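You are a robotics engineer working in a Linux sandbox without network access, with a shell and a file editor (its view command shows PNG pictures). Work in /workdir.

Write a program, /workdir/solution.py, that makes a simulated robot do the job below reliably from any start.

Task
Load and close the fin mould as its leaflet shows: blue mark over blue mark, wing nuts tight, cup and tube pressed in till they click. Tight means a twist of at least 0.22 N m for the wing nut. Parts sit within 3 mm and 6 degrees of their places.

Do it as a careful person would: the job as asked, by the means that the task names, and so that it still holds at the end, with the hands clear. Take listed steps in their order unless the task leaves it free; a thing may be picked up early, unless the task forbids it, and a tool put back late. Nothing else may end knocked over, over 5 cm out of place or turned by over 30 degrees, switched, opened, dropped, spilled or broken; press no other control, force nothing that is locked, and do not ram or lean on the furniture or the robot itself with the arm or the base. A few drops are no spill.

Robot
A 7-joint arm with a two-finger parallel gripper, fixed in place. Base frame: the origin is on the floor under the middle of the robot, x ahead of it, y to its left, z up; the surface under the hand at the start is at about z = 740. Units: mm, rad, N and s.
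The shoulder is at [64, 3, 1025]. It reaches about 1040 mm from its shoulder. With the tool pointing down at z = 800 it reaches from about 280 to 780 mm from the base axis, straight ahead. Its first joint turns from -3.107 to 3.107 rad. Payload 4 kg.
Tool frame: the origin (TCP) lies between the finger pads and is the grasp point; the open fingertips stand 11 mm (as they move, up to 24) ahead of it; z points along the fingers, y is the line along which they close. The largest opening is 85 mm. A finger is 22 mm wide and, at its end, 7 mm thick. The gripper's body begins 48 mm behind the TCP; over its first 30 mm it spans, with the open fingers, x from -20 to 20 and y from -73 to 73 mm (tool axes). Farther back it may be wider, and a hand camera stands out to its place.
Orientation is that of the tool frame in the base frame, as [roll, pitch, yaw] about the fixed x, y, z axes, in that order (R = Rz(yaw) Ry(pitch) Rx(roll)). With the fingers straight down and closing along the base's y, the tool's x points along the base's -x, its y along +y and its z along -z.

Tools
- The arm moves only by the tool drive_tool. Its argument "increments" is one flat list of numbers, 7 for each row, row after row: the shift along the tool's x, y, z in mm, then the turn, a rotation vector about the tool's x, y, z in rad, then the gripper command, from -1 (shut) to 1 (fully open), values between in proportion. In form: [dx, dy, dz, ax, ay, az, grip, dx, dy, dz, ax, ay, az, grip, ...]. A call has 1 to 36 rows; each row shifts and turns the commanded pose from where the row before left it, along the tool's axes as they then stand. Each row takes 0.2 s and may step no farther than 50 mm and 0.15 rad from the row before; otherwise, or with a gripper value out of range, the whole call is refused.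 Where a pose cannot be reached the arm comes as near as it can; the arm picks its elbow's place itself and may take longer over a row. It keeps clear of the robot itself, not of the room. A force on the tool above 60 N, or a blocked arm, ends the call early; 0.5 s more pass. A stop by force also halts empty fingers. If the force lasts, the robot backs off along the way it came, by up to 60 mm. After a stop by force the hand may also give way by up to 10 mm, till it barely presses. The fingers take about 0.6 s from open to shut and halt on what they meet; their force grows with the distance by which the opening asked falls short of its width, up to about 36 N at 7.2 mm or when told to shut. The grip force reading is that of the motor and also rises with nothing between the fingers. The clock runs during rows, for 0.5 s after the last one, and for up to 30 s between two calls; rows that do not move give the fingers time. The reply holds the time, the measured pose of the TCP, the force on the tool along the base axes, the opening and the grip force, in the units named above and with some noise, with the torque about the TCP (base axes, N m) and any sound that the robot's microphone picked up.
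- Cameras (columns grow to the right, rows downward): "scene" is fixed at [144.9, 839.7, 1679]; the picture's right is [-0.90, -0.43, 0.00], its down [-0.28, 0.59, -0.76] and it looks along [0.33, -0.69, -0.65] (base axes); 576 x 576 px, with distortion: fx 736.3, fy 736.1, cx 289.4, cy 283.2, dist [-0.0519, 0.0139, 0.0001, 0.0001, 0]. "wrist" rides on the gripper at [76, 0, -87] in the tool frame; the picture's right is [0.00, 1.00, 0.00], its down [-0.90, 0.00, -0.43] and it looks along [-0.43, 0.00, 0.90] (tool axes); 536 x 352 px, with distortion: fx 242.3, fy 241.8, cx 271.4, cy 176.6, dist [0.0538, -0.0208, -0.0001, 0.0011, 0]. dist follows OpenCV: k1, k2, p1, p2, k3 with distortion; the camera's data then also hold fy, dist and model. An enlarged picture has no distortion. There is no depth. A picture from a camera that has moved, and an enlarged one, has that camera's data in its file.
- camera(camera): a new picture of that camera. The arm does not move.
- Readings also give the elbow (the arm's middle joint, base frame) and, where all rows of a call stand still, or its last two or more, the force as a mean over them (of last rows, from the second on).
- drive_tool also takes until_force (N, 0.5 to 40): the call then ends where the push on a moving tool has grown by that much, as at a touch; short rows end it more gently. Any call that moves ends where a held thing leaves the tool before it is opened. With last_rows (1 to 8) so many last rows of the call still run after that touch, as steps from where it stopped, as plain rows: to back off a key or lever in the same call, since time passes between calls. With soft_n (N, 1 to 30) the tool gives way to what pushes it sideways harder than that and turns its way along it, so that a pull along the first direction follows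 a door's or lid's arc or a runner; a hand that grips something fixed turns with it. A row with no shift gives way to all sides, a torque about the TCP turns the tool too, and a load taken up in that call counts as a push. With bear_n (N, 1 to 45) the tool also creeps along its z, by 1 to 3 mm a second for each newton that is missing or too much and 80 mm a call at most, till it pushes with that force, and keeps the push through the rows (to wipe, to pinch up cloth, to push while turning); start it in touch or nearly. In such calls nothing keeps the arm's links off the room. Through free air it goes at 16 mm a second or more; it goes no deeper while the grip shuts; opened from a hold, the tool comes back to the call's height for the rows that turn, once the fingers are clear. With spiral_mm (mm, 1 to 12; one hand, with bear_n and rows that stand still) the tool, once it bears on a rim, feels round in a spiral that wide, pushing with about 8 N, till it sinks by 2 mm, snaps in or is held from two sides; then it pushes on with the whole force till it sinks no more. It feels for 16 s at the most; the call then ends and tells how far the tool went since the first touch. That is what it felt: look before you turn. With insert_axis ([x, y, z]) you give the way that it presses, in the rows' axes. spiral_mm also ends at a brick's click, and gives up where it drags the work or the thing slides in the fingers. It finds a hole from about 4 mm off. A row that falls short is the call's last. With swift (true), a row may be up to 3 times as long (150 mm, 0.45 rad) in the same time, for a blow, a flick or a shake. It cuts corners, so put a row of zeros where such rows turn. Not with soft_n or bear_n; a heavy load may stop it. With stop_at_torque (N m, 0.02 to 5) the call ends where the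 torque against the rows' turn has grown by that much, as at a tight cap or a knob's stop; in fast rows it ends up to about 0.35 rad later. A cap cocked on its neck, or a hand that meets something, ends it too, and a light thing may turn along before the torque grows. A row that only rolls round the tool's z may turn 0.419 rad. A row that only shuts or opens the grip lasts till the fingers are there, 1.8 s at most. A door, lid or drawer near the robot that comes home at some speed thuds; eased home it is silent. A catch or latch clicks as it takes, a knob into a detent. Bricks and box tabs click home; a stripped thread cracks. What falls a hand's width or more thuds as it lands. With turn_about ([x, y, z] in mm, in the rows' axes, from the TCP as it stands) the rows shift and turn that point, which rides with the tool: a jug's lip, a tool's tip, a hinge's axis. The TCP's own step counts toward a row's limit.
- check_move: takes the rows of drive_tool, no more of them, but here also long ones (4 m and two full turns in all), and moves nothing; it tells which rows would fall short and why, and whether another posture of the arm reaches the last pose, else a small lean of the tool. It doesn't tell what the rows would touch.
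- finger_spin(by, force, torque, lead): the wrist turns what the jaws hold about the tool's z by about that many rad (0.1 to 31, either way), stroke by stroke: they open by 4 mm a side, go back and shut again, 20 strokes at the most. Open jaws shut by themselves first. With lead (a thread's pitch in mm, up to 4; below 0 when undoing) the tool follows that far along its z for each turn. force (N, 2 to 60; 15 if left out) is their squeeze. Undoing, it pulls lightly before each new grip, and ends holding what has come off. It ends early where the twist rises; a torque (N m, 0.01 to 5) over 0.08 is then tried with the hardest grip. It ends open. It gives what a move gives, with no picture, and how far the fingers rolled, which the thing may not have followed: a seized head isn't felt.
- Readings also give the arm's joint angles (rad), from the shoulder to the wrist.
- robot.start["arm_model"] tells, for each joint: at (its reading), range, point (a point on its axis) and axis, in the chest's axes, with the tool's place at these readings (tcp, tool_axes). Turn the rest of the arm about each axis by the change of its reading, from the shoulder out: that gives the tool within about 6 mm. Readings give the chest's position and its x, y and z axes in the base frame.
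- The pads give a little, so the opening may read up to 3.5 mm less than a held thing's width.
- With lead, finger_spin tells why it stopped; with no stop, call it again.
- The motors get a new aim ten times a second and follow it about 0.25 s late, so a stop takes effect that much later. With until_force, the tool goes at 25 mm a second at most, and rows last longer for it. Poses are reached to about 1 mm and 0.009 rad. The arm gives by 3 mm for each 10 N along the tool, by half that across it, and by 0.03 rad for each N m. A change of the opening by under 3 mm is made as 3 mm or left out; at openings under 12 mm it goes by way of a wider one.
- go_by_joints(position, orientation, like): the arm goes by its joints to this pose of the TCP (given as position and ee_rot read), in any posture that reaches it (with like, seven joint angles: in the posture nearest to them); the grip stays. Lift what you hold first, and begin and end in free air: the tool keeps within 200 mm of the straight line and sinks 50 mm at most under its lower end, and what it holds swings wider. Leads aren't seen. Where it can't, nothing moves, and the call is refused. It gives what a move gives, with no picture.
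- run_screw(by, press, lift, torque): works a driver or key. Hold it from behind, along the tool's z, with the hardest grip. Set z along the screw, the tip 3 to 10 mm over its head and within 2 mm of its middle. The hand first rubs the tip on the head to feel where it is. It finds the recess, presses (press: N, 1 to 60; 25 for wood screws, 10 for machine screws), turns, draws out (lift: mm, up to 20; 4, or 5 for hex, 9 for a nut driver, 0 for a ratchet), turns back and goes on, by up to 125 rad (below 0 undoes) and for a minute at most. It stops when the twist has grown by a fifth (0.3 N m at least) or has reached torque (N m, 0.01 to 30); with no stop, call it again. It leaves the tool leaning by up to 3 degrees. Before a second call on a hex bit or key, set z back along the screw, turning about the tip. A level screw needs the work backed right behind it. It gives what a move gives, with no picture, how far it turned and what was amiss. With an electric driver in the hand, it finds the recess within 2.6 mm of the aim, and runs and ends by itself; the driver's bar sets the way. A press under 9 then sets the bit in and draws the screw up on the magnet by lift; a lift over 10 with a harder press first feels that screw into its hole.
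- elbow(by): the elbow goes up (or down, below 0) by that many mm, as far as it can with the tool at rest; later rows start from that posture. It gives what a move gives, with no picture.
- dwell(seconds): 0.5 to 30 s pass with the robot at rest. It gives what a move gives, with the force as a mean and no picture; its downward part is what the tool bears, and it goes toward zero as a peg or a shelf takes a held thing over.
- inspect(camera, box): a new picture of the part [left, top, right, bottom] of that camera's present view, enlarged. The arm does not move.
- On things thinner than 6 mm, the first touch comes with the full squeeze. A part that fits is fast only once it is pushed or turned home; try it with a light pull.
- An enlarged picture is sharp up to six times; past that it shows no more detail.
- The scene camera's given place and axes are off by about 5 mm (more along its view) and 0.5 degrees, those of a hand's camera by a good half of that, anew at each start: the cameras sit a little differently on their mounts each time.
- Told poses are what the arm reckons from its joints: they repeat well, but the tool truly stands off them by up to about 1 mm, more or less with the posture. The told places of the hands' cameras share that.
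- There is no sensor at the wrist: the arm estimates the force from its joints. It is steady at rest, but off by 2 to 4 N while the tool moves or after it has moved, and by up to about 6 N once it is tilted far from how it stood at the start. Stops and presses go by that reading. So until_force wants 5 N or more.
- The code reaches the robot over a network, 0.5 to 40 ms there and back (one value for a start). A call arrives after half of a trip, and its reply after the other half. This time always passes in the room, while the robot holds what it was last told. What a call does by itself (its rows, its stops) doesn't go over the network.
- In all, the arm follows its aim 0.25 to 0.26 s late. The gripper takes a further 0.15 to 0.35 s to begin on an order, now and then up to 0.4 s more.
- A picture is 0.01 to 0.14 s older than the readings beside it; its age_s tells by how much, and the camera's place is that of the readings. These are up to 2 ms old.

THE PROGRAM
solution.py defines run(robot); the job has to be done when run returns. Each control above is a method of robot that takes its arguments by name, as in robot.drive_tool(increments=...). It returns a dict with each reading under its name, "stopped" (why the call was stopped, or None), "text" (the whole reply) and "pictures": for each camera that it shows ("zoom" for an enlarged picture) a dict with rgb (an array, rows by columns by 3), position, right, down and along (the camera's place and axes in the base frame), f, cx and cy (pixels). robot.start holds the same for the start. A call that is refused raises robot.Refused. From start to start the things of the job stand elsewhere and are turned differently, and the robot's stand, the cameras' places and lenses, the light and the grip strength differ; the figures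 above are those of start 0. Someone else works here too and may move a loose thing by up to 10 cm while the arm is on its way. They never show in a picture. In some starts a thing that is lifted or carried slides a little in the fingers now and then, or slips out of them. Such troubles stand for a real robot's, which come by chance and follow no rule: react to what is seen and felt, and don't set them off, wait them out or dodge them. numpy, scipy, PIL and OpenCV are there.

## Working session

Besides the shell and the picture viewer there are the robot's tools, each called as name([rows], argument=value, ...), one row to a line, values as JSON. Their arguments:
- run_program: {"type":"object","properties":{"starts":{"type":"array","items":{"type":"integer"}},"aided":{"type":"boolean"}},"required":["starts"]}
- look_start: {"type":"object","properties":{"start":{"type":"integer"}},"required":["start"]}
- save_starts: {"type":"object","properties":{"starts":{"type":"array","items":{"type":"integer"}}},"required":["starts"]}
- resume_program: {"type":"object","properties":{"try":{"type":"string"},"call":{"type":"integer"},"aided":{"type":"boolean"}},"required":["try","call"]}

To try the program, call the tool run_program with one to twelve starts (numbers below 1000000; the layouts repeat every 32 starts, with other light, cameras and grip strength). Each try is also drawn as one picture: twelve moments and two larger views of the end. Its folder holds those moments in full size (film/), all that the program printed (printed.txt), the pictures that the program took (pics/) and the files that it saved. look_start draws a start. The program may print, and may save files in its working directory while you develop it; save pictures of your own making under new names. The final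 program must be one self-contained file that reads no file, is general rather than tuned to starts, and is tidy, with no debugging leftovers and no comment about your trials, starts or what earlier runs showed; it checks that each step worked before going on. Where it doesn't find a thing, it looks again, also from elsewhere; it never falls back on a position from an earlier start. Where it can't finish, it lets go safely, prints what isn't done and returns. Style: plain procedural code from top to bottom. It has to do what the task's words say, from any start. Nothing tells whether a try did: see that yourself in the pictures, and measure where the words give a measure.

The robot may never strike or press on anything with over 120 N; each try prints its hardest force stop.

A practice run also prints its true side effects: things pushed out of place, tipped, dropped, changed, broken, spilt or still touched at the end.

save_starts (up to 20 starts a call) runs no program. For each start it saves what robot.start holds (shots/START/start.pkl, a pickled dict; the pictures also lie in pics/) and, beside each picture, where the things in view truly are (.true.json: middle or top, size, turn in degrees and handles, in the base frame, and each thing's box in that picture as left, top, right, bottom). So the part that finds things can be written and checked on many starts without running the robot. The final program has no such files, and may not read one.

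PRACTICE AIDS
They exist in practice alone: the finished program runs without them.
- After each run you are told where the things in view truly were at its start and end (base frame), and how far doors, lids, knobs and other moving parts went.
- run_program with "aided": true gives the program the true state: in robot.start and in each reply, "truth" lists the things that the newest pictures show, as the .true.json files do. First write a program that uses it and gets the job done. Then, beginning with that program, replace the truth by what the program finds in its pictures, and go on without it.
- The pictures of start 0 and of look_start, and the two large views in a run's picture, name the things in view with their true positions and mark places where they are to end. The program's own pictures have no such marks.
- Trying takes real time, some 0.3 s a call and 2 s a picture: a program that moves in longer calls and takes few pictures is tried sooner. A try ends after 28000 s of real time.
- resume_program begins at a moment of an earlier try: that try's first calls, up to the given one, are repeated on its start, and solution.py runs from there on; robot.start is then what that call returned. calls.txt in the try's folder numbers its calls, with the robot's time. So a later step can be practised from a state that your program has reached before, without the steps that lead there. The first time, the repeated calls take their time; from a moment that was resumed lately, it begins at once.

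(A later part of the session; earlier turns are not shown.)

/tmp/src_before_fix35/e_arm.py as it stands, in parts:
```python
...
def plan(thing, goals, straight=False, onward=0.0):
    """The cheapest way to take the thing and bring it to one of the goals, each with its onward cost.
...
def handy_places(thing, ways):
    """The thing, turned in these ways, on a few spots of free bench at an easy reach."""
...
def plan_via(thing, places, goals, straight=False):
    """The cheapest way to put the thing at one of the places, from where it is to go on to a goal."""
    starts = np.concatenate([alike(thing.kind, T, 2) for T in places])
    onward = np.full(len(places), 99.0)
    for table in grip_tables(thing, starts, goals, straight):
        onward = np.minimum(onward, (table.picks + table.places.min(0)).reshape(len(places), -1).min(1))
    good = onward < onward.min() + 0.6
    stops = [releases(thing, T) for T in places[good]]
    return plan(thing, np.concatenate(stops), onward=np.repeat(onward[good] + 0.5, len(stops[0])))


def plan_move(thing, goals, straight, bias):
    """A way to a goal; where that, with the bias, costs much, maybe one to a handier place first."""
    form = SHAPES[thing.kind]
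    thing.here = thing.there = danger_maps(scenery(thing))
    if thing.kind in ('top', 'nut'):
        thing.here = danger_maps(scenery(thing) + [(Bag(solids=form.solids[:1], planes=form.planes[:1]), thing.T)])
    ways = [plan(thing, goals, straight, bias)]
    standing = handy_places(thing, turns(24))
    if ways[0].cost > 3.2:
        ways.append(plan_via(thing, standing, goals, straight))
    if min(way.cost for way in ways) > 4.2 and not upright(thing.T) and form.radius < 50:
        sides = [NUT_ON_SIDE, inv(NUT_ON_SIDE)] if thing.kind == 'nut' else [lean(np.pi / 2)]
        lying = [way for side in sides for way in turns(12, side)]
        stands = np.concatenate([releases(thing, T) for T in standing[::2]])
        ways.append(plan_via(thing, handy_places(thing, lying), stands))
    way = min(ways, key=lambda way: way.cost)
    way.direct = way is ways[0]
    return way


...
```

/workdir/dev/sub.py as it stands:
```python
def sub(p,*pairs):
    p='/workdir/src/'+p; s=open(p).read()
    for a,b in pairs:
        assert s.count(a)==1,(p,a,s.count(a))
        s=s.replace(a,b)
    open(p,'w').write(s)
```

```bash
cd /workdir && python3 - <<'E'
exec(open('/workdir/dev/sub.py').read())
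sub('e_arm.py',("""    return plan(thing, np.concatenate(stops), onward=np.repeat(onward[good] + 0.5, len(stops[0])))
""","""    way = plan(thing, np.concatenate(stops), onward=np.repeat(onward[good] + 0.5, len(stops[0])))
    way.onward = onward.min() + 0.5
    return way
"""),
("""        ways.append(plan_via(thing, handy_places(thing, lying), stands))
""","""        ways.append(plan_via(thing, handy_places(thing, lying), stands))
        ways[2].cost += ways[1].onward
"""))
E
f() { ./tr.sh $1 $2 $3 trace ${4:-200} | grep -v "fit_mould\|unwind\|survey()\|find_in_seat.*None"; echo; }; f 038_start52 80 475; f 038_start52 1625 2330 | grep -v "twist_felt\|stopped in row\|measure_load\|lower("; f 038_start57 630 822; grep -n "60 N\|force" runs/038_start55/trace.txt | grep -v "push on\|grew" | cut -c1-250
```

```text
  80.1 take(dowel[387.7,110.3,740.0 h74 t0.0],way(c0.52 w10 o24 pick[389.9,110.9,786.5 h14 t7.5] place[567.3,199.6,804.5 h-64 t7.5]),..) -> None [388.6,110.3,806.7 h13 t7.3] F[-2.0, 0.8, -0.8] Tz-0.13
  86.0 DROP dowel 11 19 [540.1,187.6,833.8 h-52 t6.3] [([764.0, 74.0, 758.0], 0), ([532.0, 172.0, 770.0], 90)]
  86.0 >> At the dowel: the dowel was dropped
 154.5     recheck(dowel[514.4,173.4,773.5 h-175 t85.9],..,6,3) -> None q0.74 n69 #4
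 154.5   borne_out(dowel[514.4,173.4,773.5 h-175 t85.9]) -> True 
 161.8 recheck(dowel[514.0,172.9,770.8 h141 t89.5],..,6,3) -> None q0.60 n59 #7
 161.8 plan_move(dowel[514.3,173.1,770.4 h163 t89.2],..,False,0) -> NOWAY 
 161.8 shove(dowel[514.3,173.1,770.4 h163 t89.2]) -> None [503.9,223.4,858.0 h15 t0.3] F[-0.8, 1.2, -0.6] Tz-0.05 w85.1 q[ 0.2  0.9 -0.1]
 161.8 >> At the dowel: the dowel cannot be gripped where it is
 209.8 plan_move(dowel[764.1,74.6,740.0 h-51 t0.0],..,False,4) -> way(c0.79 w10 o24 pick[763.1,73.3,781.5 h54 t7.5] place[594.6,353.4,781.5 h75 t7.5]) VIA
 228.4   recheck(dowel[764.1,74.6,740.0 h54 t0.0],..,6) -> None q0.56 n59 #11
 236.4   measure_load() -> None [-3.31  0.42 42.31] z[ 0.12  0.   -0.99] x[0.99 0.   0.12] w9.9 q0.61 n40 #12
 237.8 take(dowel[764.1,74.6,740.0 h-51 t0.0],way(c0.79 w10 o24 pick[763.1,73.3,781.5 h54 t7.5] place[594.6,353.4,781.5 h75 t7.5]),..) -> None [763.3,72.7,806.9 h54 t7.1] F[-1.2, 1.0, -1.5] Tz-0.06 w9
 243.3   measure_load() -> None [-3.19  0.39 42.33] z[ 0.12  0.   -0.99] x[0.99 0.   0.12] w9.9 q0.56 n40 #13
 245.9   lower(12.20,6) -> False [594.4,353.2,782.2 h75 t6.9] F[-1.9, 1.4, 1.6] Tz-0.03 w9.9 q[-0.1  0.9  0.8]
 248.4 put_down([595.0,355.0,740.0 h75 t0.0]) -> None 
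 251.9 recheck(dowel[595.3,354.9,740.0 h75 t0.0],..,6,3) -> None q0.67 n65 #14
 251.9 plan_move(dowel[594.8,355.4,740.3 h75 t0.0],..,False,-1) -> way(c-0.87 w10 o24 pick[594.8,355.4,781.9 h75 t0.0] place[566.1,201.5,799.6 h26 t0.0]) 
 256.1   recheck(dowel[594.8,355.4,740.3 h75 t0.0],..,1.50) -> None q0.64 n65 #15
 261.5   measure_load() -> None [-0.27  0.31 41.93] z[ 0. -0. -1.] x[ 1. -0.  0.] w9.9 q0.52 n40 #16
 262.9 take(dowel[594.8,355.4,740.3 h75 t0.0],way(c-0.87 w10 o24 pick[594.8,355.4,781.9 h75 t0.0] place[566.1,201.5,799.6 h26 t0.0]),..) -> None [595.2,355.9,807.9 h75 t0.2] F[-1.7, 0.2, -0.2] Tz-0.29
 266.1   measure_load() -> None [-0.22  0.33 41.92] z[-0. -0. -1.] x[ 1. -0. -0.] w9.9 q0.71 n40 #17
 270.2 aim(dowel,0,0) -> None 
 272.2   lower(19.88,6) -> False [566.3,202.0,800.0 h26 t0.3] F[1.1, 0.4, 0.8] Tz0.11 w9.9 q[0.2 0.9 0.2]
 272.2 sink(dowel) -> True left 0.1
 278.0 find_in_seat(dowel) -> [566.0,201.6,758.3 h-94 t0.4] dz 0.3 proud 0.3 q0.67 n44 #20
 278.0 >> The dowel is in place.
 281.4 recheck(dowel[514.1,172.5,770.2 h50 t89.0],..,6,3) -> None q0.47 n48 #21
 281.4 plan_move(dowel[514.2,173.0,770.1 h124 t89.2],..,False,0) -> NOWAY 
 281.4 shove(dowel[514.2,173.0,770.1 h124 t89.2]) -> None [482.7,202.5,858.8 h45 t0.3] F[-1.3, -1.3, -1.1] Tz-0.07 w85.1 q[0.1 0.8 0.4]
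 281.4 >> At the dowel: the dowel cannot be gripped where it is
 331.9 recheck(dowel[514.0,172.0,766.7 h57 t89.7],..,6,3) -> None q0.63 n65 #25
 331.9 plan_move(dowel[514.5,173.2,770.5 h59 t89.6],..,False,0) -> NOWAY 
 331.9 shove(dowel[514.5,173.2,770.5 h59 t89.6]) -> None [482.6,143.5,855.1 h105 t0.2] F[0.4, 1.9, -0.5] Tz-0.21 w85.1 q[-0.1  0.8  1.4]
 331.9 >> At the dowel: the dowel cannot be gripped where it is
 386.0 recheck(dowel[514.4,172.8,767.8 h54 t89.5],..,6,3) -> None q0.62 n63 #29
 386.0 plan_move(dowel[514.3,173.1,770.4 h162 t89.5],..,False,4) -> NOWAY 
 386.0 shove(dowel[514.3,173.1,770.4 h162 t89.5]) -> None [504.0,222.6,855.2 h15 t0.4] F[-1.6, -0.5, 1.6] Tz-0.04 w85.1 q[ 0.2  0.9 -0.1]
 386.0 >> At the dowel: the dowel cannot be gripped where it is
 436.1 recheck(dowel[514.0,174.7,769.5 h-4 t87.0],..,6,3) -> None q0.62 n67 #33
 436.1 plan_move(dowel[514.5,173.2,770.6 h3 t89.5],..,False,0) -> NOWAY 
 436.1 shove(dowel[514.5,173.2,770.6 h3 t89.5]) -> None [482.6,144.5,858.7 h105 t0.1] F[-0.3, 1.5, -0.1] Tz0.08 w85.1 q[-0.   0.8  1.5]
 436.1 >> At the dowel: the dowel cannot be gripped where it is
 473.4 >> GIVING UP ON dowel
 473.4 >> The dowel is in place.
 473.4 plan_move(bush[715.6,72.6,739.6 h0 t0.0],..,False,0) -> way(c2.13 w14 o28 pick[716.2,74.8,774.2 h75 t7.5] place[540.5,162.3,800.1 h57 t7.5]) 

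1630.2   DROP nut 10 32 [453.7,148.1,831.5 h10 t7.3] [([362.0, -120.0, 751.0], 0), ([434.0, 130.0, 756.0], 40)]
1630.2 >> At the nut: the nut was dropped
1692.9     recheck(nut[440.5,129.6,746.7 h-157 t33.7],..,6,3) -> None q0.47 n144 #178
1692.9   borne_out(nut[440.5,129.6,746.7 h-157 t33.7]) -> True 
1703.0 recheck(nut[440.3,129.0,745.7 h-159 t37.0],..,6,3) -> None q0.52 n143 #181
1703.0 plan_move(nut[440.3,129.4,745.9 h-161 t37.6],..,True,0) -> NOWAY 
1726.2 shove(nut[440.3,129.4,745.9 h-161 t37.6]) -> None [414.9,145.2,827.0 h30 t0.1] F[-1.8, 1.1, -1.0] Tz-0.05 w0.0 q[0.2 0.6 0.3]
1726.2 >> At the nut: the nut cannot be gripped where it is
1763.1 plan_move(nut[361.6,-120.5,740.0 h151 t0.0],..,True,4) -> way(c3.23 w15 o29 pick[359.6,-119.3,769.6 h-29 t7.5] place[506.1,323.0,769.6 h120 t7.5]) VIA
1773.1   recheck(nut[361.6,-120.5,740.0 h151 t0.0],..,6) -> None q0.64 n153 #185
1783.2 take(nut[361.6,-120.5,740.0 h151 t0.0],way(c3.23 w15 o29 pick[359.6,-119.3,769.6 h-29 t7.5] place[506.1,323.0,769.6 h120 t7.5]),..) -> None [359.0,-119.9,791.6 h-29 t7.8] F[-2.5, 2.2, -1.6] Tz-
1798.2 put_down([505.0,325.0,740.0 h-60 t0.0]) -> None 
1801.7 recheck(nut[505.2,325.7,740.0 h-60 t0.0],..,6,3) -> None q0.67 n155 #188
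1801.7 plan_move(nut[507.3,326.8,740.4 h-60 t0.0],..,True,-1) -> way(c0.47 w15 o29 pick[507.3,326.8,769.5 h120 t0.0] place[513.7,202.7,821.1 h133 t0.0]) 
1803.6   recheck(nut[507.3,326.8,740.4 h-60 t0.0],..,1.50) -> None q0.65 n151 #189
1808.9 take(nut[507.3,326.8,740.4 h-60 t0.0],way(c0.47 w15 o29 pick[507.3,326.8,769.5 h120 t0.0] place[513.7,202.7,821.1 h133 t0.0]),..) -> None [507.5,326.9,792.9 h120 t0.4] F[-1.5, 1.2, -1.2] Tz-0.0
1816.2 aim(nut,0,0) -> None 
1830.1 start_thread(nut) -> True [513.4,203.1,827.7 h-102 t0.1] F[-0.6, 2.7, -2.7] Tz0.09 w15.2 q[ 0.8  1.  -1.6]
1835.0   !! out of reach, approached as far as the arm can: row 1 [513.6,202.8,859.0 h-102 t0.1] F[-1.0, 2.1, -0.3] Tz-0.09 w23.7 q[ 0.2  0.9 -2.1]
1838.7 find_in_seat(nut) -> [513.2,203.2,798.7 h78 t0.7] dz 6.7 proud 6.9 q0.76 n154 #194
2012.6   !! out of reach, approached as far as the arm can: row 1 [513.4,203.7,851.8 h73 t0.1] F[0.7, 1.1, 1.1] Tz0.07 w56.3 q[-0.4  0.9  0.6]
2012.6 tighten(nut,[513.2,203.2,798.7 h78 t0.7]) -> True [513.4,203.7,851.8 h73 t0.1] F[0.7, 1.1, 1.1] Tz0.07 w56.3 q[-0.4  0.9  0.6]
2015.4 find_in_seat(nut) -> [513.2,202.8,792.4 h-77 t0.7] dz 0.4 proud 0.6 q0.68 n159 #196
2015.4 >> The nut is in place.
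2019.5 recheck(nut[439.7,130.0,747.4 h-161 t39.9],..,6,3) -> None q0.61 n135 #197
2019.5 plan_move(nut[440.1,130.0,747.5 h-159 t39.3],..,True,0) -> NOWAY 
2039.5 shove(nut[440.1,130.0,747.5 h-159 t39.3]) -> None [419.2,114.7,827.5 h75 t0.4] F[-0.3, 1.0, 0.2] Tz-0.13 w0.0 q[-0.4  0.6  0.7]
2039.5 >> At the nut: the nut cannot be gripped where it is
2080.1 recheck(nut[438.4,129.9,747.7 h-164 t36.1],..,6,3) -> None q0.58 n142 #201
2080.1 plan_move(nut[438.1,129.3,747.1 h-164 t35.0],..,True,0) -> NOWAY 
2106.3 shove(nut[438.1,129.3,747.1 h-164 t35.0]) -> None [402.4,125.5,826.3 h135 t19.8] F[-0.2, 1.2, 1.6] Tz0.01 w0.0 q[-0.   0.5  1. ]
2106.3 >> At the nut: the nut cannot be gripped where it is
2141.4 recheck(nut[437.8,127.8,747.1 h-167 t36.7],..,6,3) -> None q0.68 n142 #205
2141.4 plan_move(nut[438.2,128.2,746.7 h-168 t34.6],..,True,4) -> NOWAY 
2163.6 shove(nut[438.2,128.2,746.7 h-168 t34.6]) -> None [432.5,148.9,827.7 h0 t0.1] F[-2.6, 0.8, 0.1] Tz-0.1 w0.0 q[ 0.3  0.7 -0.2]
2163.6 >> At the nut: the nut cannot be gripped where it is
2228.7     recheck(nut[429.5,146.2,751.0 h-120 t64.0],..,6,3) -> None q0.66 n117 #207
2228.7   borne_out(nut[429.5,146.2,751.0 h-120 t64.0]) -> True 
2237.4 recheck(nut[430.2,146.8,752.9 h-122 t62.3],..,6,3) -> None q0.60 n122 #210
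2237.4 plan_move(nut[429.7,146.4,751.7 h-122 t63.0],..,True,0) -> way(c7.35 w42 o56 pick[412.3,157.3,765.6 h148 t42.0] place[585.6,315.4,768.7 h120 t40.6]) VIA
2246.2   recheck(nut[429.7,146.4,751.7 h-122 t63.0],..,1.50) -> None q0.66 n145 #211
2258.6 take(nut[429.7,146.4,751.7 h-122 t63.0],way(c7.35 w42 o56 pick[412.3,157.3,765.6 h148 t42.0] place[585.6,315.4,768.7 h120 t40.6]),..) -> None [412.4,157.7,785.5 h148 t42.2] F[-0.9, 1.1, -1.5] T
2265.6   DROP nut 16 34 [512.3,248.7,855.2 h120 t15.6] [([513.0, 203.0, 803.0], 0), ([507.0, 283.0, 747.0], 118)]
2265.6 >> At the nut: the nut was dropped
2329.0     recheck(nut[516.6,284.7,752.6 h-85 t63.4],..,6,3) -> None q0.59 n120 #214
2329.0   borne_out(nut[516.6,284.7,752.6 h-85 t63.4]) -> True 
2329.0 >> GIVING UP ON nut
2329.0 >> The nut is in place.

 635.6 DROP bush 20 27 [619.2,125.0,822.7 h-128 t13.4] [([631.0, 124.0, 772.0], 90), ([612.0, 153.0, 774.0], 0)]
 635.6 >> At the bush: the bush was dropped
 676.6     recheck(bush[630.2,115.9,771.3 h-22 t89.9],..,6,3) -> None q0.61 n87 #62
 676.6   borne_out(bush[630.2,115.9,771.3 h-22 t89.9]) -> True 
 683.1 recheck(bush[630.0,116.0,772.0 h11 t89.7],..,6,3) -> None q0.65 n86 #65
 683.1 plan_move(bush[630.0,115.8,771.7 h25 t89.2],..,False,0) -> NOWAY 
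 683.1 shove(bush[630.0,115.8,771.7 h25 t89.2]) -> None [576.2,138.3,856.4 h60 t0.1] F[2.0, 0.3, -1.3] Tz0.05 w85.3 q[0.  1.  0.8]
 683.1 >> At the bush: the bush cannot be gripped where it is
 729.6 recheck(bush[630.3,116.7,771.5 h133 t89.5],..,6,3) -> None q0.63 n87 #69
 729.6 plan_move(bush[629.9,115.9,771.7 h95 t88.9],..,False,4) -> NOWAY 
 729.6 shove(bush[629.9,115.9,771.7 h95 t88.9]) -> None [630.7,180.6,855.7 h-15 t0.2] F[-0.5, 0.8, -0.7] Tz0.07 w85.3 q[ 0.3  1.1 -0.4]
 729.6 >> At the bush: the bush cannot be gripped where it is
 774.1     recheck(bush[630.1,116.2,772.3 h124 t87.6],..,6,3) -> None q0.64 n87 #71
 774.1   borne_out(bush[630.1,116.2,772.3 h124 t87.6]) -> True 
 781.5 recheck(bush[630.1,116.0,772.1 h162 t89.7],..,6,3) -> None q0.66 n87 #74
 781.5 plan_move(bush[630.1,116.0,771.7 h160 t89.6],..,False,0) -> NOWAY 
 781.5 shove(bush[630.1,116.0,771.7 h160 t89.6]) -> None [576.3,137.4,856.6 h60 t0.1] F[-0.4, 2.9, -1.0] Tz0.18 w85.3 q[0.  1.  0.8]
 781.5 >> At the bush: the bush cannot be gripped where it is
 820.9     recheck(bush[630.0,115.6,770.9 h82 t87.4],..,6,3) -> None q0.65 n87 #76
 820.9   borne_out(bush[630.0,115.6,770.9 h82 t87.4]) -> True 
 820.9 >> GIVING UP ON bush
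 820.9 >> The bush is in place.
 820.9 plan_move(core[482.7,-172.5,740.0 h-81 t0.0],..,False,0) -> way(c0.87 w56 o70 pick[486.9,-200.2,769.5 h-81 t0.0] place[635.7,133.9,795.0 h-14 t0.0]) 

252:1113.1     !! stops so far: 1, the hardest at 60 N | stopped in row 1: the force on the tool passed its limit at 60 N (the readings are from after the stop); the commanded pose is now the measured one [409.6,46.8,829.1 h121 t0.8] F[1.3, -0.8, 0.5
254:1120.8   !! stops so far: 1, the hardest at 60 N [411.3,47.8,827.0 h-84 t0.3] F[-5.3, -2.3, 3.1] Tz0.03 w15.1 q[ 0.5  0.6 -1.2]
255:1122.1   !! stops so far: 1, the hardest at 60 N [411.3,48.0,826.9 h-107 t0.5] F[-6.1, -0.7, 3.8] Tz-0.1 w15.1 q[ 0.6  0.6 -1.5]
256:1123.0   !! stops so far: 1, the hardest at 60 N [411.3,48.0,826.9 h-107 t0.5] F[-5.3, -0.7, 1.4] Tz-0.1 w15.1 q[ 0.6  0.6 -1.5]
257:1123.8   !! stops so far: 1, the hardest at 60 N [411.3,48.0,826.9 h-107 t0.5] F[-6.0, -0.6, 3.7] Tz-0.09 w15.1 q[ 0.6  0.6 -1.5]
259:1125.3 !! stops so far: 1, the hardest at 60 N [411.3,48.0,826.9 h-107 t0.5] F[0.2, 0.1, 1.3] Tz-0.11 w23.6 q[ 0.6  0.6 -1.5]
260:1126.6 !! stops so far: 1, the hardest at 60 N [414.9,47.9,856.4 h-107 t0.6] F[1.2, 2.2, 1.1] Tz-0.15 w23.6 q[ 0.7  0.7 -1.6]
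261:1128.5   !! stops so far: 1, the hardest at 60 N [357.3,43.7,901.3 h-75 t0.2] F[0.5, 0.8, 0.2] Tz-0.13 w84.8 q[ 0.6  0.8 -1.2]
262:1130.0   !! stops so far: 1, the hardest at 60 N [456.4,84.0,901.6 h-60 t0.1] F[0.8, 0.0, 0.1] Tz-0.17 w84.8 q[ 0.5  0.9 -1. ]
265:1135.2   !! stops so far: 1, the hardest at 60 N [411.4,48.1,853.9 h73 t0.1] F[1.2, 2.7, -0.1] Tz0.03 w56.0 q[-0.1  0.7  1.1]
266:1136.9   !! stops so far: 1, the hardest at 60 N [412.0,48.0,829.5 h74 t0.1] F[1.1, 1.0, 1.5] Tz0.06 w56.0 q[-0.1  0.6  1.1]
267:1138.2   !! stops so far: 1, the hardest at 60 N [411.1,48.1,829.4 h74 t0.3] F[-0.5, 0.7, 0.3] Tz-0.07 w15.1 q[-0.1  0.6  1.1]
268:1142.1   !! stops so far: 1, the hardest at 60 N [411.0,47.7,828.9 h-98 t0.3] F[-2.7, 2.0, 1.0] Tz0.04 w15.1 q[ 0.8  0.7 -1.2]
269:1143.4   !! stops so far: 1, the hardest at 60 N [411.9,47.6,829.3 h-98 t0.2] F[1.2, 1.0, 1.4] Tz0.0 w56.3 q[ 0.8  0.7 -1.2]
270:1146.1   !! stops so far: 1, the hardest at 60 N [412.2,47.7,829.7 h82 t0.4] F[1.2, -0.6, 0.4] Tz-0.08 w56.3 q[-1.2  1.   0.3]
271:1147.0   !! stops so far: 1, the hardest at 60 N [411.8,47.9,828.5 h82 t0.4] F[1.1, -0.6, 0.7] Tz-0.02 w56.3 q[-1.2  1.   0.3]
272:1148.5   !! stops so far: 1, the hardest at 60 N [411.5,47.9,828.7 h82 t0.5] F[-0.3, 0.1, 1.5] Tz0.0 w15.1 q[-1.2  1.   0.3]
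273:1150.8   !! stops so far: 1, the hardest at 60 N [411.5,47.9,828.2 h-45 t0.4] F[0.8, 1.7, -0.1] Tz-0.04 w15.1 q[-0.5  0.6 -1.3]
274:1152.7   !! stops so far: 1, the hardest at 60 N [411.5,48.1,828.2 h-45 t0.2] F[1.4, 1.4, 0.2] Tz-0.04 w56.0 q[-0.5  0.6 -1.3]
275:1155.7   !! stops so far: 1, the hardest at 60 N [411.3,48.1,828.8 h135 t0.6] F[0.2, 1.3, 0.9] Tz-0.05 w56.0 q[-1.5  1.3  1. ]
276:1156.7   !! stops so far: 1, the hardest at 60 N [411.8,47.5,828.6 h135 t0.2] F[0.2, 2.1, 0.8] Tz-0.05 w56.0 q[-1.5  1.3  1. ]
277:1158.0   !! stops so far: 1, the hardest at 60 N [411.9,47.4,827.6 h135 t0.3] F[1.1, 1.8, 1.0] Tz0.02 w15.1 q[-1.5  1.3  1. ]
278:1160.9   !! stops so far: 1, the hardest at 60 N [410.2,48.7,827.1 h-32 t0.1] F[-3.6, 1.9, 1.0] Tz0.12 w15.1 q[-0.5  0.6 -1.1]
279:1163.2   !! stops so far: 1, the hardest at 60 N [410.4,48.6,827.2 h-32 t0.1] F[0.4, -0.4, 1.2] Tz0.12 w55.6 q[-0.5  0.6 -1.1]
280:1166.2   !! stops so far: 1, the hardest at 60 N [412.2,47.4,827.9 h148 t0.1] F[0.5, 0.1, 0.3] Tz0.09 w55.6 q[-1.6  1.5  1.2]
281:1167.7   !! stops so far: 1, the hardest at 60 N [412.2,47.5,827.8 h148 t0.1] F[0.8, 0.9, 0.6] Tz0.12 w15.1 q[-1.6  1.5  1.2]
282:1170.7   !! stops so far: 1, the hardest at 60 N [410.0,48.7,827.1 h-29 t0.2] F[-4.8, 0.4, 2.8] Tz-0.1 w15.1 q[-0.4  0.6 -1. ]
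283:1172.7   !! stops so far: 1, the hardest at 60 N [410.5,48.8,827.2 h-29 t0.3] F[0.2, -0.8, 1.0] Tz-0.14 w56.0 q[-0.4  0.6 -1. ]
284:1175.7   !! stops so far: 1, the hardest at 60 N [411.7,47.3,826.6 h152 t0.3] F[2.1, 0.4, -0.7] Tz-0.12 w56.0 q[-1.5  1.4  1.3]
285:1176.6   !! stops so far: 1, the hardest at 60 N [412.2,47.8,826.6 h151 t0.1] F[0.9, 0.8, -0.2] Tz-0.01 w56.0 q[-1.5  1.4  1.3]
286:1178.1   !! stops so far: 1, the hardest at 60 N [411.9,47.6,826.6 h151 t0.1] F[0.0, -0.3, -0.2] Tz-0.05 w15.1 q[-1.5  1.4  1.3]
287:1181.1   !! stops so far: 1, the hardest at 60 N [410.6,48.4,825.9 h-27 t0.4] F[-6.3, 1.8, 2.1] Tz0.08 w15.1 q[-0.3  0.6 -0.9]
< truncated lines 153-399 >
...  1.2  1.8]
597:1726.4   !! stops so far: 1, the hardest at 60 N [509.7,-0.7,989.9 h90 t0.1] F[1.0, 1.2, 1.3] Tz-0.17 w85.1 q[-0.1  1.2  1.6]
598:1727.9   !! stops so far: 1, the hardest at 60 N [509.3,115.2,989.5 h90 t0.1] F[0.8, 0.4, -0.8] Tz-0.05 w85.1 q[-0.1  1.2  1.3]
599:1729.4   !! stops so far: 1, the hardest at 60 N [510.1,230.9,990.1 h90 t0.1] F[-1.1, 1.1, 1.8] Tz-0.15 w85.1 q[-0.1  1.3  1.1]
600:1730.9   !! stops so far: 1, the hardest at 60 N [510.6,344.3,990.6 h90 t0.1] F[0.0, 0.7, 1.4] Tz-0.14 w85.1 q[-0.1  1.4  0.9]
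601:1732.5   !! stops so far: 1, the hardest at 60 N [480.2,459.9,990.9 h90 t0.2] F[-0.2, 1.2, 0.3] Tz-0.11 w85.1 q[-0.1  1.5  0.7]
603:1743.6     !! stops so far: 1, the hardest at 60 N [499.4,-94.2,844.5 h30 t0.2] F[-0.6, 1.3, 1.2] Tz-0.02 w85.1 q[0.2 0.8 0.9]
604:1746.1     !! stops so far: 1, the hardest at 60 N [434.7,-16.5,845.7 h75 t14.2] F[1.0, 2.1, 0.3] Tz-0.07 w85.1 q[0.1 0.8 1. ]
608:1748.4   !! stops so far: 1, the hardest at 60 N [498.6,14.8,904.8 h60 t0.3] F[0.6, 1.3, -0.6] Tz-0.07 w85.1 q[0.  0.9 1. ]
609:1749.9   !! stops so far: 1, the hardest at 60 N [400.2,55.6,903.6 h75 t0.1] F[1.1, 0.3, 0.5] Tz-0.09 w85.1 q[-0.1  0.8  1.1]
612:1752.2 !! stops so far: 1, the hardest at 60 N [525.6,-80.0,846.2 h60 t0.3] F[1.2, 1.5, 0.6] Tz-0.01 w85.1 q[0.1 0.8 1.3]
613:1753.9 !! stops so far: 1, the hardest at 60 N [433.9,-16.8,847.0 h75 t14.2] F[0.3, -0.3, 1.0] Tz-0.09 w85.1 q[0.2 0.8 1. ]
616:1768.1   !! stops so far: 1, the hardest at 60 N [490.4,-49.4,811.6 h-64 t0.3] F[0.0, 1.2, 1.0] Tz-0.03 w54.0 q[ 0.6  0.8 -0.5]
618:1769.1   !! stops so far: 1, the hardest at 60 N [489.0,-49.7,812.6 h-64 t1.2] F[0.5, 1.0, 0.6] Tz-0.13 w54.0 q[ 0.6  0.8 -0.5]
619:1771.7   !! stops so far: 1, the hardest at 60 N [489.5,-49.6,767.3 h-64 t1.2] F[0.8, 1.5, 0.5] Tz0.15 w54.0 q[ 0.6  0.7 -0.4]
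620:1772.6   !! stops so far: 1, the hardest at 60 N [491.1,-49.1,767.4 h-64 t1.4] F[0.6, 0.9, 0.6] Tz0.03 w54.0 q[ 0.5  0.7 -0.4]
621:1773.5   !! stops so far: 1, the hardest at 60 N [489.8,-49.1,767.8 h-64 t1.2] F[0.4, 1.2, 0.5] Tz0.01 w54.0 q[ 0.6  0.7 -0.4]
622:1774.5   !! stops so far: 1, the hardest at 60 N [490.3,-50.2,767.7 h-64 t1.2] F[0.3, 0.7, 0.5] Tz-0.02 w54.0 q[ 0.6  0.7 -0.4]
623:1775.4   !! stops so far: 1, the hardest at 60 N [489.6,-49.4,766.4 h-64 t1.4] F[0.0, -0.1, 0.7] Tz-0.08 w54.0 q[ 0.5  0.7 -0.4]
624:1777.0   !! stops so far: 1, the hardest at 60 N [489.7,-49.4,766.4 h-64 t1.4] F[0.0, -0.2, 0.8] Tz-0.07 w39.6 q[ 0.5  0.7 -0.4]
626:1778.4   !! stops so far: 1, the hardest at 60 N [489.8,-49.7,800.1 h-64 t1.4] F[1.0, 1.5, -0.6] Tz-0.09 w39.6 q[ 0.6  0.8 -0.4]
628:1779.9   !! out of reach, approached as far as the arm can: row 1 | stops so far: 1, the hardest at 60 N [489.8,-49.5,800.1 h-64 t1.4] F[0.7, 0.8, -0.1] Tz-0.07 w39.6 q[ 0.3  0.7 -0.7]
629:1786.7   !! stops so far: 1, the hardest at 60 N [558.5,239.9,779.6 h30 t0.5] F[0.3, 1.5, 1.6] Tz0.04 w39.6 q[-0.1  0.8  0. ]
631:1787.8   !! stops so far: 1, the hardest at 60 N [558.0,239.3,776.7 h30 t0.5] F[1.4, 1.9, 1.6] Tz0.22 w39.6 q[-0.1  0.8  0. ]
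632:1789.1     !! stops so far: 1, the hardest at 60 N [558.3,239.6,766.3 h30 t0.5] F[0.6, 0.3, 2.3] Tz0.14 w39.6 q[-0.1  0.8  0. ]
634:1790.6   !! stops so far: 1, the hardest at 60 N [558.4,239.8,765.2 h30 t0.6] F[1.1, 1.1, 0.1] Tz0.16 w48.1 q[-0.1  0.8  0. ]
635:1791.9   !! stops so far: 1, the hardest at 60 N [558.6,239.8,794.9 h30 t0.6] F[1.9, 1.1, -1.5] Tz-0.28 w48.1 q[-0.1  0.9  0. ]
637:1793.5 !! stops so far: 1, the hardest at 60 N [550.9,178.9,847.2 h15 t0.2] F[1.2, 1.1, 1.0] Tz-0.07 w85.1 q[-0.1  0.9 -0.1]
638:1795.0 !! stops so far: 1, the hardest at 60 N [510.9,277.7,846.0 h30 t0.1] F[0.7, 0.8, 0.1] Tz-0.17 w85.1 q[-0.1  0.9 -0.1]
641:1800.1   !! stops so far: 1, the hardest at 60 N [539.0,255.1,801.0 h-61 t60.2] F[-1.7, 3.3, 0.3] Tz0.05 w45.2 q[ 0.7  1.2 -2.1]
643:1801.1   !! stops so far: 1, the hardest at 60 N [539.4,254.9,800.7 h-58 t60.2] F[-1.1, 3.0, 0.5] Tz-0.02 w45.2 q[ 0.7  1.2 -2.1]
644:1802.0   !! stops so far: 1, the hardest at 60 N [538.4,255.3,801.1 h-58 t60.2] F[-1.3, 2.3, 1.2] Tz-0.01 w45.2 q[ 0.7  1.2 -2.1]
645:1804.1   !! stops so far: 1, the hardest at 60 N [539.3,255.6,764.5 h-58 t60.2] F[-3.0, 2.9, -0.1] Tz0.32 w45.2 q[ 0.7  1.2 -2.1]
646:1805.1   !! stops so far: 1, the hardest at 60 N [538.3,255.3,765.6 h-58 t59.8] F[-2.4, 2.5, 0.4] Tz0.07 w45.2 q[ 0.7  1.2 -2.1]
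647:1806.0   !! stops so far: 1, the hardest at 60 N [539.3,255.1,764.5 h-58 t60.3] F[-3.0, 2.5, 0.7] Tz0.19 w45.2 q[ 0.7  1.2 -2.1]
648:1806.9   !! stops so far: 1, the hardest at 60 N [539.3,254.9,765.3 h-58 t59.9] F[-2.7, 2.5, 0.6] Tz0.13 w45.2 q[ 0.7  1.2 -2.1]
649:1807.8   !! stops so far: 1, the hardest at 60 N [538.5,256.0,765.1 h-58 t59.9] F[-2.9, 2.5, 0.3] Tz0.18 w45.2 q[ 0.7  1.2 -2.1]
650:1809.5   !! stops so far: 1, the hardest at 60 N [538.6,256.0,765.1 h-58 t60.0] F[-2.7, 2.5, 0.3] Tz0.15 w32.0 q[ 0.7  1.2 -2.1]
652:1810.8   !! stops so far: 1, the hardest at 60 N [538.5,256.4,789.0 h-58 t60.0] F[-2.0, 3.2, 0.8] Tz-0.04 w32.0 q[ 0.7  1.2 -2.1]
654:1816.8 !! stops so far: 1, the hardest at 60 N [465.6,52.1,846.6 h16 t30.0] F[0.3, 0.1, 0.2] Tz0.17 w32.0 q[0.  1.4 0.1]
657:1818.2   !! stops so far: 1, the hardest at 60 N [465.8,51.5,839.0 h16 t29.8] F[-0.1, 0.5, 1.1] Tz0.14 w32.0 q[0.  1.4 0.1]
659:1819.5     !! stops so far: 1, the hardest at 60 N [465.9,51.6,835.1 h16 t29.7] F[0.6, 0.8, 1.5] Tz0.19 w32.0 q[0.  1.4 0.1]
661:1820.8     !! heard: snap | stops so far: 1, the hardest at 60 N [465.7,51.4,830.0 h16 t29.6] F[3.2, 0.3, -14.2] Tz0.04 w32.0 q[0.  1.4 0.1] CLICK
664:1823.1 !! stops so far: 1, the hardest at 60 N [465.3,51.6,828.3 h16 t29.6] F[0.7, -0.2, 0.1] Tz0.03 w40.9 q[0.  1.4 0.1] CLICK
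665:1824.5 !! stops so far: 1, the hardest at 60 N [466.3,51.5,865.1 h16 t29.7] F[0.9, 1.7, 0.1] Tz-0.09 w40.9 q[0.  1.5 0.1] CLICK
666:1826.7   !! stops so far: 1, the hardest at 60 N [448.5,-5.3,904.7 h-0 t0.3] F[-0.1, 1.1, 0.2] Tz-0.16 w85.1 q[0.1 0.9 0. ] CLICK
667:1828.2   !! stops so far: 1, the hardest at 60 N [432.9,101.5,904.1 h15 t0.2] F[1.1, 1.0, 0.9] Tz-0.09 w85.1 q[-0.1  0.9 -0. ] CLICK
672:1835.5   !! stops so far: 1, the hardest at 60 N [602.5,-206.9,844.1 h-25 t0.1] F[0.0, 0.1, 0.8] Tz-0.06 w27.2 q[0.2 1.1 0. ]
674:1836.5   !! stops so far: 1, the hardest at 60 N [601.7,-204.3,842.0 h-24 t0.2] F[0.0, 0.4, 1.1] Tz0.02 w27.2 q[0.2 1.  0. ]
675:1837.4   !! stops so far: 1, the hardest at 60 N [601.7,-204.5,843.2 h-24 t0.4] F[0.2, 0.2, 0.0] Tz-0.04 w27.2 q[0.2 1.  0. ]
676:1838.3   !! stops so far: 1, the hardest at 60 N [602.4,-205.1,842.3 h-24 t0.2] F[-0.7, 0.9, 0.1] Tz-0.03 w27.2 q[0.2 1.  0. ]
677:1840.4   !! stops so far: 1, the hardest at 60 N [601.0,-204.3,801.9 h-24 t0.2] F[0.5, 1.2, 1.7] Tz0.14 w27.2 q[0.2 1.  0. ]
678:1841.3   !! stops so far: 1, the hardest at 60 N [601.8,-205.3,803.4 h-25 t0.4] F[0.5, 1.8, 0.8] Tz0.03 w27.2 q[0.2 1.  0. ]
679:1842.3   !! stops so far: 1, the hardest at 60 N [602.6,-204.7,801.9 h-24 t0.4] F[0.1, 1.6, 0.2] Tz-0.02 w27.2 q[0.2 1.  0. ]
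680:1843.2   !! stops so far: 1, the hardest at 60 N [601.5,-204.9,803.2 h-24 t0.2] F[0.2, 1.1, 0.0] Tz-0.08 w27.2 q[0.2 1.  0. ]
681:1844.1   !! stops so far: 1, the hardest at 60 N [601.5,-204.4,802.8 h-24 t0.4] F[-0.3, 0.5, 0.3] Tz-0.12 w27.2 q[0.1 1.  0. ]
682:1845.2   !! stops so far: 1, the hardest at 60 N [601.5,-204.4,802.8 h-24 t0.4] F[0.0, 0.8, 0.1] Tz-0.12 w12.8 q[0.1 1.  0. ]
684:1846.6   !! stops so far: 1, the hardest at 60 N [601.5,-204.2,830.7 h-24 t0.4] F[0.5, 1.2, -0.4] Tz-0.17 w12.8 q[0.2 1.  0. ]
686:1851.5 !! stops so far: 1, the hardest at 60 N [557.2,72.6,855.1 h1 t0.3] F[0.7, 0.2, 1.1] Tz-0.2 w18.7 q[ 0.   0.9 -0.1]
687:1854.0 !! stops so far: 1, the hardest at 60 N [557.2,72.6,855.0 h1 t0.3] F[0.6, 0.1, 1.2] Tz-0.19 w18.7 q[ 0.   0.9 -0.1]
690:1856.0 !! stops so far: 1, the hardest at 60 N [556.9,72.7,940.9 h1 t0.3] F[1.3, 1.0, 0.1] Tz-0.24 w18.7 q[ 0.   1.1 -0.1]
691:1856.9   !! stops so far: 1, the hardest at 60 N [556.9,72.7,940.5 h1 t0.3] F[1.1, 1.2, 0.1] Tz-0.23 w18.7 q[ 0.   1.1 -0.1]
692:1857.8   !! stops so far: 1, the hardest at 60 N [556.9,72.7,940.6 h1 t0.3] F[1.2, 1.1, 0.0] Tz-0.23 w18.7 q[ 0.   1.1 -0.1]
693:1863.3   !! stops so far: 1, the hardest at 60 N [520.3,0.2,1000.5 h90 t0.2] F[-0.2, 1.7, 0.6] Tz-0.27 w18.7 q[-0.   1.2  1.6]
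695:1864.8   !! stops so far: 1, the hardest at 60 N [520.3,0.2,1000.5 h90 t0.2] F[-0.4, 1.9, 0.3] Tz-0.26 w84.8 q[-0.   1.2  1.6]
696:1868.8   !! stops so far: 1, the hardest at 60 N [520.2,459.1,989.8 h90 t0.1] F[-0.1, 1.4, -0.6] Tz-0.09 w84.8 q[-0.1  1.6  0.8]
697:1871.0   !! stops so far: 1, the hardest at 60 N [549.7,346.2,989.2 h90 t0.4] F[0.5, 0.1, 0.0] Tz-0.12 w84.8 q[-0.1  1.5  0.9]
698:1872.5   !! stops so far: 1, the hardest at 60 N [549.6,229.8,990.3 h90 t0.3] F[-0.3, 0.5, 0.3] Tz-0.19 w84.8 q[-0.1  1.3  1.1]
699:1874.0   !! stops so far: 1, the hardest at 60 N [548.7,114.8,990.8 h90 t0.4] F[0.5, 2.8, 2.0] Tz-0.1 w84.8 q[-0.1  1.3  1.3]
700:1875.4   !! stops so far: 1, the hardest at 60 N [550.7,-0.5,989.9 h90 t0.2] F[-0.2, 2.4, 0.5] Tz-0.04 w84.8 q[-0.1  1.2  1.6]
701:1876.9   !! stops so far: 1, the hardest at 60 N [549.9,-114.9,989.9 h90 t0.3] F[0.0, 1.9, 0.6] Tz-0.07 w84.8 q[-0.   1.3  1.8]
702:1878.5   !! stops so far: 1, the hardest at 60 N [550.0,-229.7,989.7 h90 t0.1] F[1.5, 2.1, 1.0] Tz-0.22 w84.8 q[0.  1.3 2. ]
703:1880.0   !! stops so far: 1, the hardest at 60 N [550.1,-345.4,990.4 h90 t0.4] F[0.9, 1.7, 0.7] Tz-0.11 w84.8 q[0.  1.5 2.2]
704:1881.5   !! stops so far: 1, the hardest at 60 N [520.1,-460.0,990.8 h90 t0.2] F[0.2, 1.7, 0.7] Tz-0.18 w84.8 q[0.  1.6 2.4]
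706:1907.7     !! stops so far: 1, the hardest at 60 N [614.5,80.3,887.4 h90 t0.3] F[0.1, 2.4, 1.0] Tz-0.06 w84.8 q[-0.   1.1  1.4]
707:1909.2     !! stops so far: 1, the hardest at 60 N [502.2,81.2,890.2 h90 t0.4] F[0.8, 1.4, 0.6] Tz-0.25 w84.8 q[-0.   0.9  1.4]
711:1910.9   !! stops so far: 1, the hardest at 60 N [607.9,49.8,908.5 h75 t0.4] F[-0.6, 2.4, 1.2] Tz-0.07 w84.8 q[0.1 1.1 1.2]
712:1912.4   !! stops so far: 1, the hardest at 60 N [500.8,79.1,910.3 h75 t0.4] F[0.3, 2.0, 0.3] Tz-0.14 w84.8 q[0.  1.  1.2]
715:1914.4 !! stops so far: 1, the hardest at 60 N [608.5,67.8,889.7 h75 t0.4] F[-0.1, 2.4, 0.9] Tz-0.16 w84.8 q[0.1 1.1 1.2]
716:1915.9 !! stops so far: 1, the hardest at 60 N [500.2,96.2,890.8 h75 t0.3] F[0.7, 0.8, -0.4] Tz-0.12 w84.8 q[0.  0.9 1.1]
719:1948.3   !! stops so far: 1, the hardest at 60 N [557.4,122.6,838.1 h92 t53.7] F[-1.3, 2.1, 2.1] Tz0.34 w26.8 q[0.3 1.4 0.8]
721:1949.3   !! stops so far: 1, the hardest at 60 N [557.1,120.9,838.4 h91 t53.3] F[-1.6, 1.6, 1.5] Tz0.33 w26.8 q[0.3 1.4 0.8]
722:1950.2   !! stops so far: 1, the hardest at 60 N [557.2,122.4,838.2 h91 t53.3] F[-0.8, 1.3, 1.6] Tz0.15 w26.8 q[0.3 1.4 0.8]
723:1951.9   !! stops so far: 1, the hardest at 60 N [556.5,121.7,817.9 h92 t53.3] F[-2.2, 2.3, 2.0] Tz0.29 w26.8 q[0.3 1.4 0.8]
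724:1952.8   !! stops so far: 1, the hardest at 60 N [556.5,121.7,817.9 h92 t53.3] F[-2.2, 2.2, 2.1] Tz0.28 w26.8 q[0.3 1.4 0.8]
725:1953.8   !! stops so far: 1, the hardest at 60 N [558.1,121.7,817.6 h91 t53.3] F[-1.9, 2.2, 2.2] Tz0.14 w26.8 q[0.3 1.4 0.8]
726:1954.7   !! stops so far: 1, the hardest at 60 N [556.7,121.7,817.7 h91 t53.3] F[-1.9, 2.2, 2.8] Tz0.22 w26.8 q[0.3 1.4 0.8]
727:1955.6   !! stops so far: 1, the hardest at 60 N [557.2,122.0,818.5 h91 t53.3] F[-2.2, 1.4, 2.4] Tz0.25 w26.8 q[0.3 1.4 0.8]
728:1956.7   !! stops so far: 1, the hardest at 60 N [557.2,122.1,818.6 h92 t53.3] F[-2.2, 1.9, 1.8] Tz0.27 w12.8 q[0.3 1.4 0.8]
730:1957.7   !! stops so far: 1, the hardest at 60 N [557.0,121.9,826.9 h92 t53.3] F[-2.7, 1.8, 1.0] Tz0.08 w12.8 q[0.3 1.4 0.8]
732:1963.7 !! stops so far: 1, the hardest at 60 N [562.3,92.2,854.6 h-104 t37.5] F[-0.8, 1.0, 1.3] Tz-0.06 w12.8 q[ 1.1  1.4 -1.8]
735:1965.0   !! stops so far: 1, the hardest at 60 N [562.9,91.7,855.5 h-104 t35.1] F[-0.6, 1.8, 2.2] Tz-0.15 w12.8 q[ 1.1  1.4 -1.8]
738:1966.3   !! stops so far: 1, the hardest at 60 N [562.1,91.5,847.9 h-104 t34.7] F[-1.3, 1.1, 1.6] Tz0.02 w12.8 q[ 1.1  1.4 -1.8]
739:1967.2   !! stops so far: 1, the hardest at 60 N [562.6,91.7,848.0 h-104 t35.0] F[-1.6, 1.5, 1.1] Tz0.08 w12.8 q[ 1.1  1.4 -1.8]
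740:1968.1   !! stops so far: 1, the hardest at 60 N [562.0,92.4,848.0 h-104 t34.7] F[-1.0, 1.1, 1.2] Tz0.06 w12.8 q[ 1.1  1.4 -1.8]
741:1969.1   !! stops so far: 1, the hardest at 60 N [562.9,91.8,849.5 h-104 t35.0] F[-0.6, 1.6, 1.4] Tz0.04 w12.8 q[ 1.1  1.4 -1.8]
743:1970.4     !! stops so far: 1, the hardest at 60 N [562.5,91.2,845.2 h-104 t35.0] F[-0.7, 1.8, 2.4] Tz0.1 w12.8 q[ 1.1  1.4 -1.8]
745:1971.7     !! stops so far: 1, the hardest at 60 N [562.5,91.4,839.0 h-104 t35.2] F[-1.8, 2.3, 8.5] Tz0.15 w12.8 q[ 1.1  1.4 -1.8]
748:1973.2 !! stops so far: 1, the hardest at 60 N [562.4,91.3,839.1 h-104 t35.0] F[-0.7, 2.6, 1.9] Tz0.16 w20.9 q[ 1.1  1.4 -1.8]
749:1974.6 !! stops so far: 1, the hardest at 60 N [562.5,91.6,865.9 h-104 t35.0] F[0.1, 1.1, -0.5] Tz-0.29 w20.9 q[ 1.1  1.4 -1.8]
750:1977.0   !! out of reach, approached as far as the arm can: row 1 | stops so far: 1, the hardest at 60 N [562.6,91.5,866.0 h-104 t35.0] F[-0.2, 0.7, 0.4] Tz-0.06 w20.9 q[ 0.2  1.4 -2.3]
751:1979.4   !! stops so far: 1, the hardest at 60 N [503.2,67.7,908.8 h-75 t0.0] F[0.5, 1.1, 1.5] Tz-0.12 w85.1 q[-0.1  1.  -1.5]
752:1980.9   !! stops so far: 1, the hardest at 60 N [610.1,94.9,909.2 h-75 t0.1] F[0.4, 0.4, 0.2] Tz-0.07 w85.1 q[-0.1  1.2 -1.5]
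755:1982.7   !! stops so far: 1, the hardest at 60 N [609.8,94.7,909.4 h-75 t0.0] F[0.1, 0.2, 0.5] Tz-0.05 w0.0 q[-0.1  1.2 -1.5]
756:1983.9   !! stops so far: 1, the hardest at 60 N [557.4,72.8,884.7 h-75 t0.0] F[1.0, 1.1, 1.3] Tz-0.08 w0.0 q[-0.1  1.  -1.5]
757:1985.0   !! stops so far: 1, the hardest at 60 N [557.6,73.1,865.3 h-75 t0.2] F[1.1, 0.3, 1.0] Tz0.07 w0.0 q[-0.1  0.9 -1.5]
758:1986.0   !! stops so far: 1, the hardest at 60 N [558.0,72.8,865.6 h-75 t0.2] F[1.0, 0.5, 0.5] Tz-0.01 w0.0 q[-0.1  0.9 -1.5]
759:1986.9   !! stops so far: 1, the hardest at 60 N [557.5,72.8,865.8 h-75 t0.3] F[1.2, 0.6, 0.7] Tz0.0 w0.0 q[-0.1  0.9 -1.5]
760:1987.8   !! stops so far: 1, the hardest at 60 N [557.6,72.7,865.8 h-75 t0.2] F[1.0, 0.1, 0.9] Tz-0.08 w0.0 q[-0.1  0.9 -1.5]
761:1990.7     !! heard: snap | stops so far: 1, the hardest at 60 N [560.1,73.2,857.7 h-75 t0.5] F[-3.0, -0.7, 26.5] Tz0.01 w0.0 q[-0.1  0.9 -1.5] CLICK
763:1992.1   !! stops so far: 1, the hardest at 60 N [555.0,72.6,870.0 h-75 t0.7] F[0.8, 1.5, 0.3] Tz-0.21 w0.0 q[-0.1  1.  -1.5] CLICK
765:1993.3   !! stops so far: 1, the hardest at 60 N [502.7,68.1,909.0 h-75 t0.6] F[0.5, 0.2, 1.0] Tz-0.18 w85.1 q[-0.1  1.  -1.5] CLICK
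766:1994.8   !! stops so far: 1, the hardest at 60 N [609.5,95.3,908.9 h-75 t0.5] F[0.4, 0.2, -0.3] Tz-0.13 w85.1 q[-0.1  1.2 -1.5] CLICK
770:1996.4 !! stops so far: 1, the hardest at 60 N [608.9,95.2,940.6 h-75 t0.5] F[0.1, 0.5, 1.3] Tz-0.11 w85.1 q[-0.1  1.2 -1.5]
```

```bash
cd /workdir && ls && ls src dev && wc -l src/*.py && cat build.sh
```

```text
__pycache__
build.sh
dev
mont.py
pics
runs
shots
solution.py
src
start0
tr.sh
v
dev:
b1.py
b2.py
base.py
cal.pkl
chk.py
collect.py
data.py
drops.py
e1.py
e2.py
e3.py
e4.py
e5.py
e6.py
e7.py
fake.py
ld.py
leaflets.pkl
modeA.py
modeB.py
modeC.py
mount0.npy
off.py
sub.py
t1.py
t10.py
t11.py
t12.py
t2.py
t20.py
t21.py
t22.py
t23.py
t24.py
t25.py
t26.py
t3.py
t30.py
t31.py
t32.py
t33.py
t34.py
t35.py
t36.py
t37.py
t38.py
t39.py
t4.py
t40.py
t41.py
t42.py
t43.py
t44.py
t45.py
t46.py
t47.py
t48.py
t49.py
t5.py
t50.py
t51.py
t52.py
t53.py
t54.py
t55.py
t56.py
t57.py
t58.py
t59.py
t6.py
t60.py
t61.py
t7.py
t8.py
t9.py
trace.py
v1.py
v2.py
v3.py
vis0.py

src:
a_head.py
b_shapes.py
c_fit.py
d_world.py
e_arm.py
f_look.py
g_job.py
  120 src/a_head.py
  105 src/b_shapes.py
  179 src/c_fit.py
  240 src/d_world.py
  393 src/e_arm.py
  208 src/f_look.py
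  442 src/g_job.py
 1687 total
#!/bin/bash
# ./build.sh            -> solution.py from src/*.py
# ./build.sh dev/x.py   -> the same with dev files appended
cd /workdir && cat src/*.py "$@" > solution.py && python3 -m py_compile solution.py && wc -l solution.py
```

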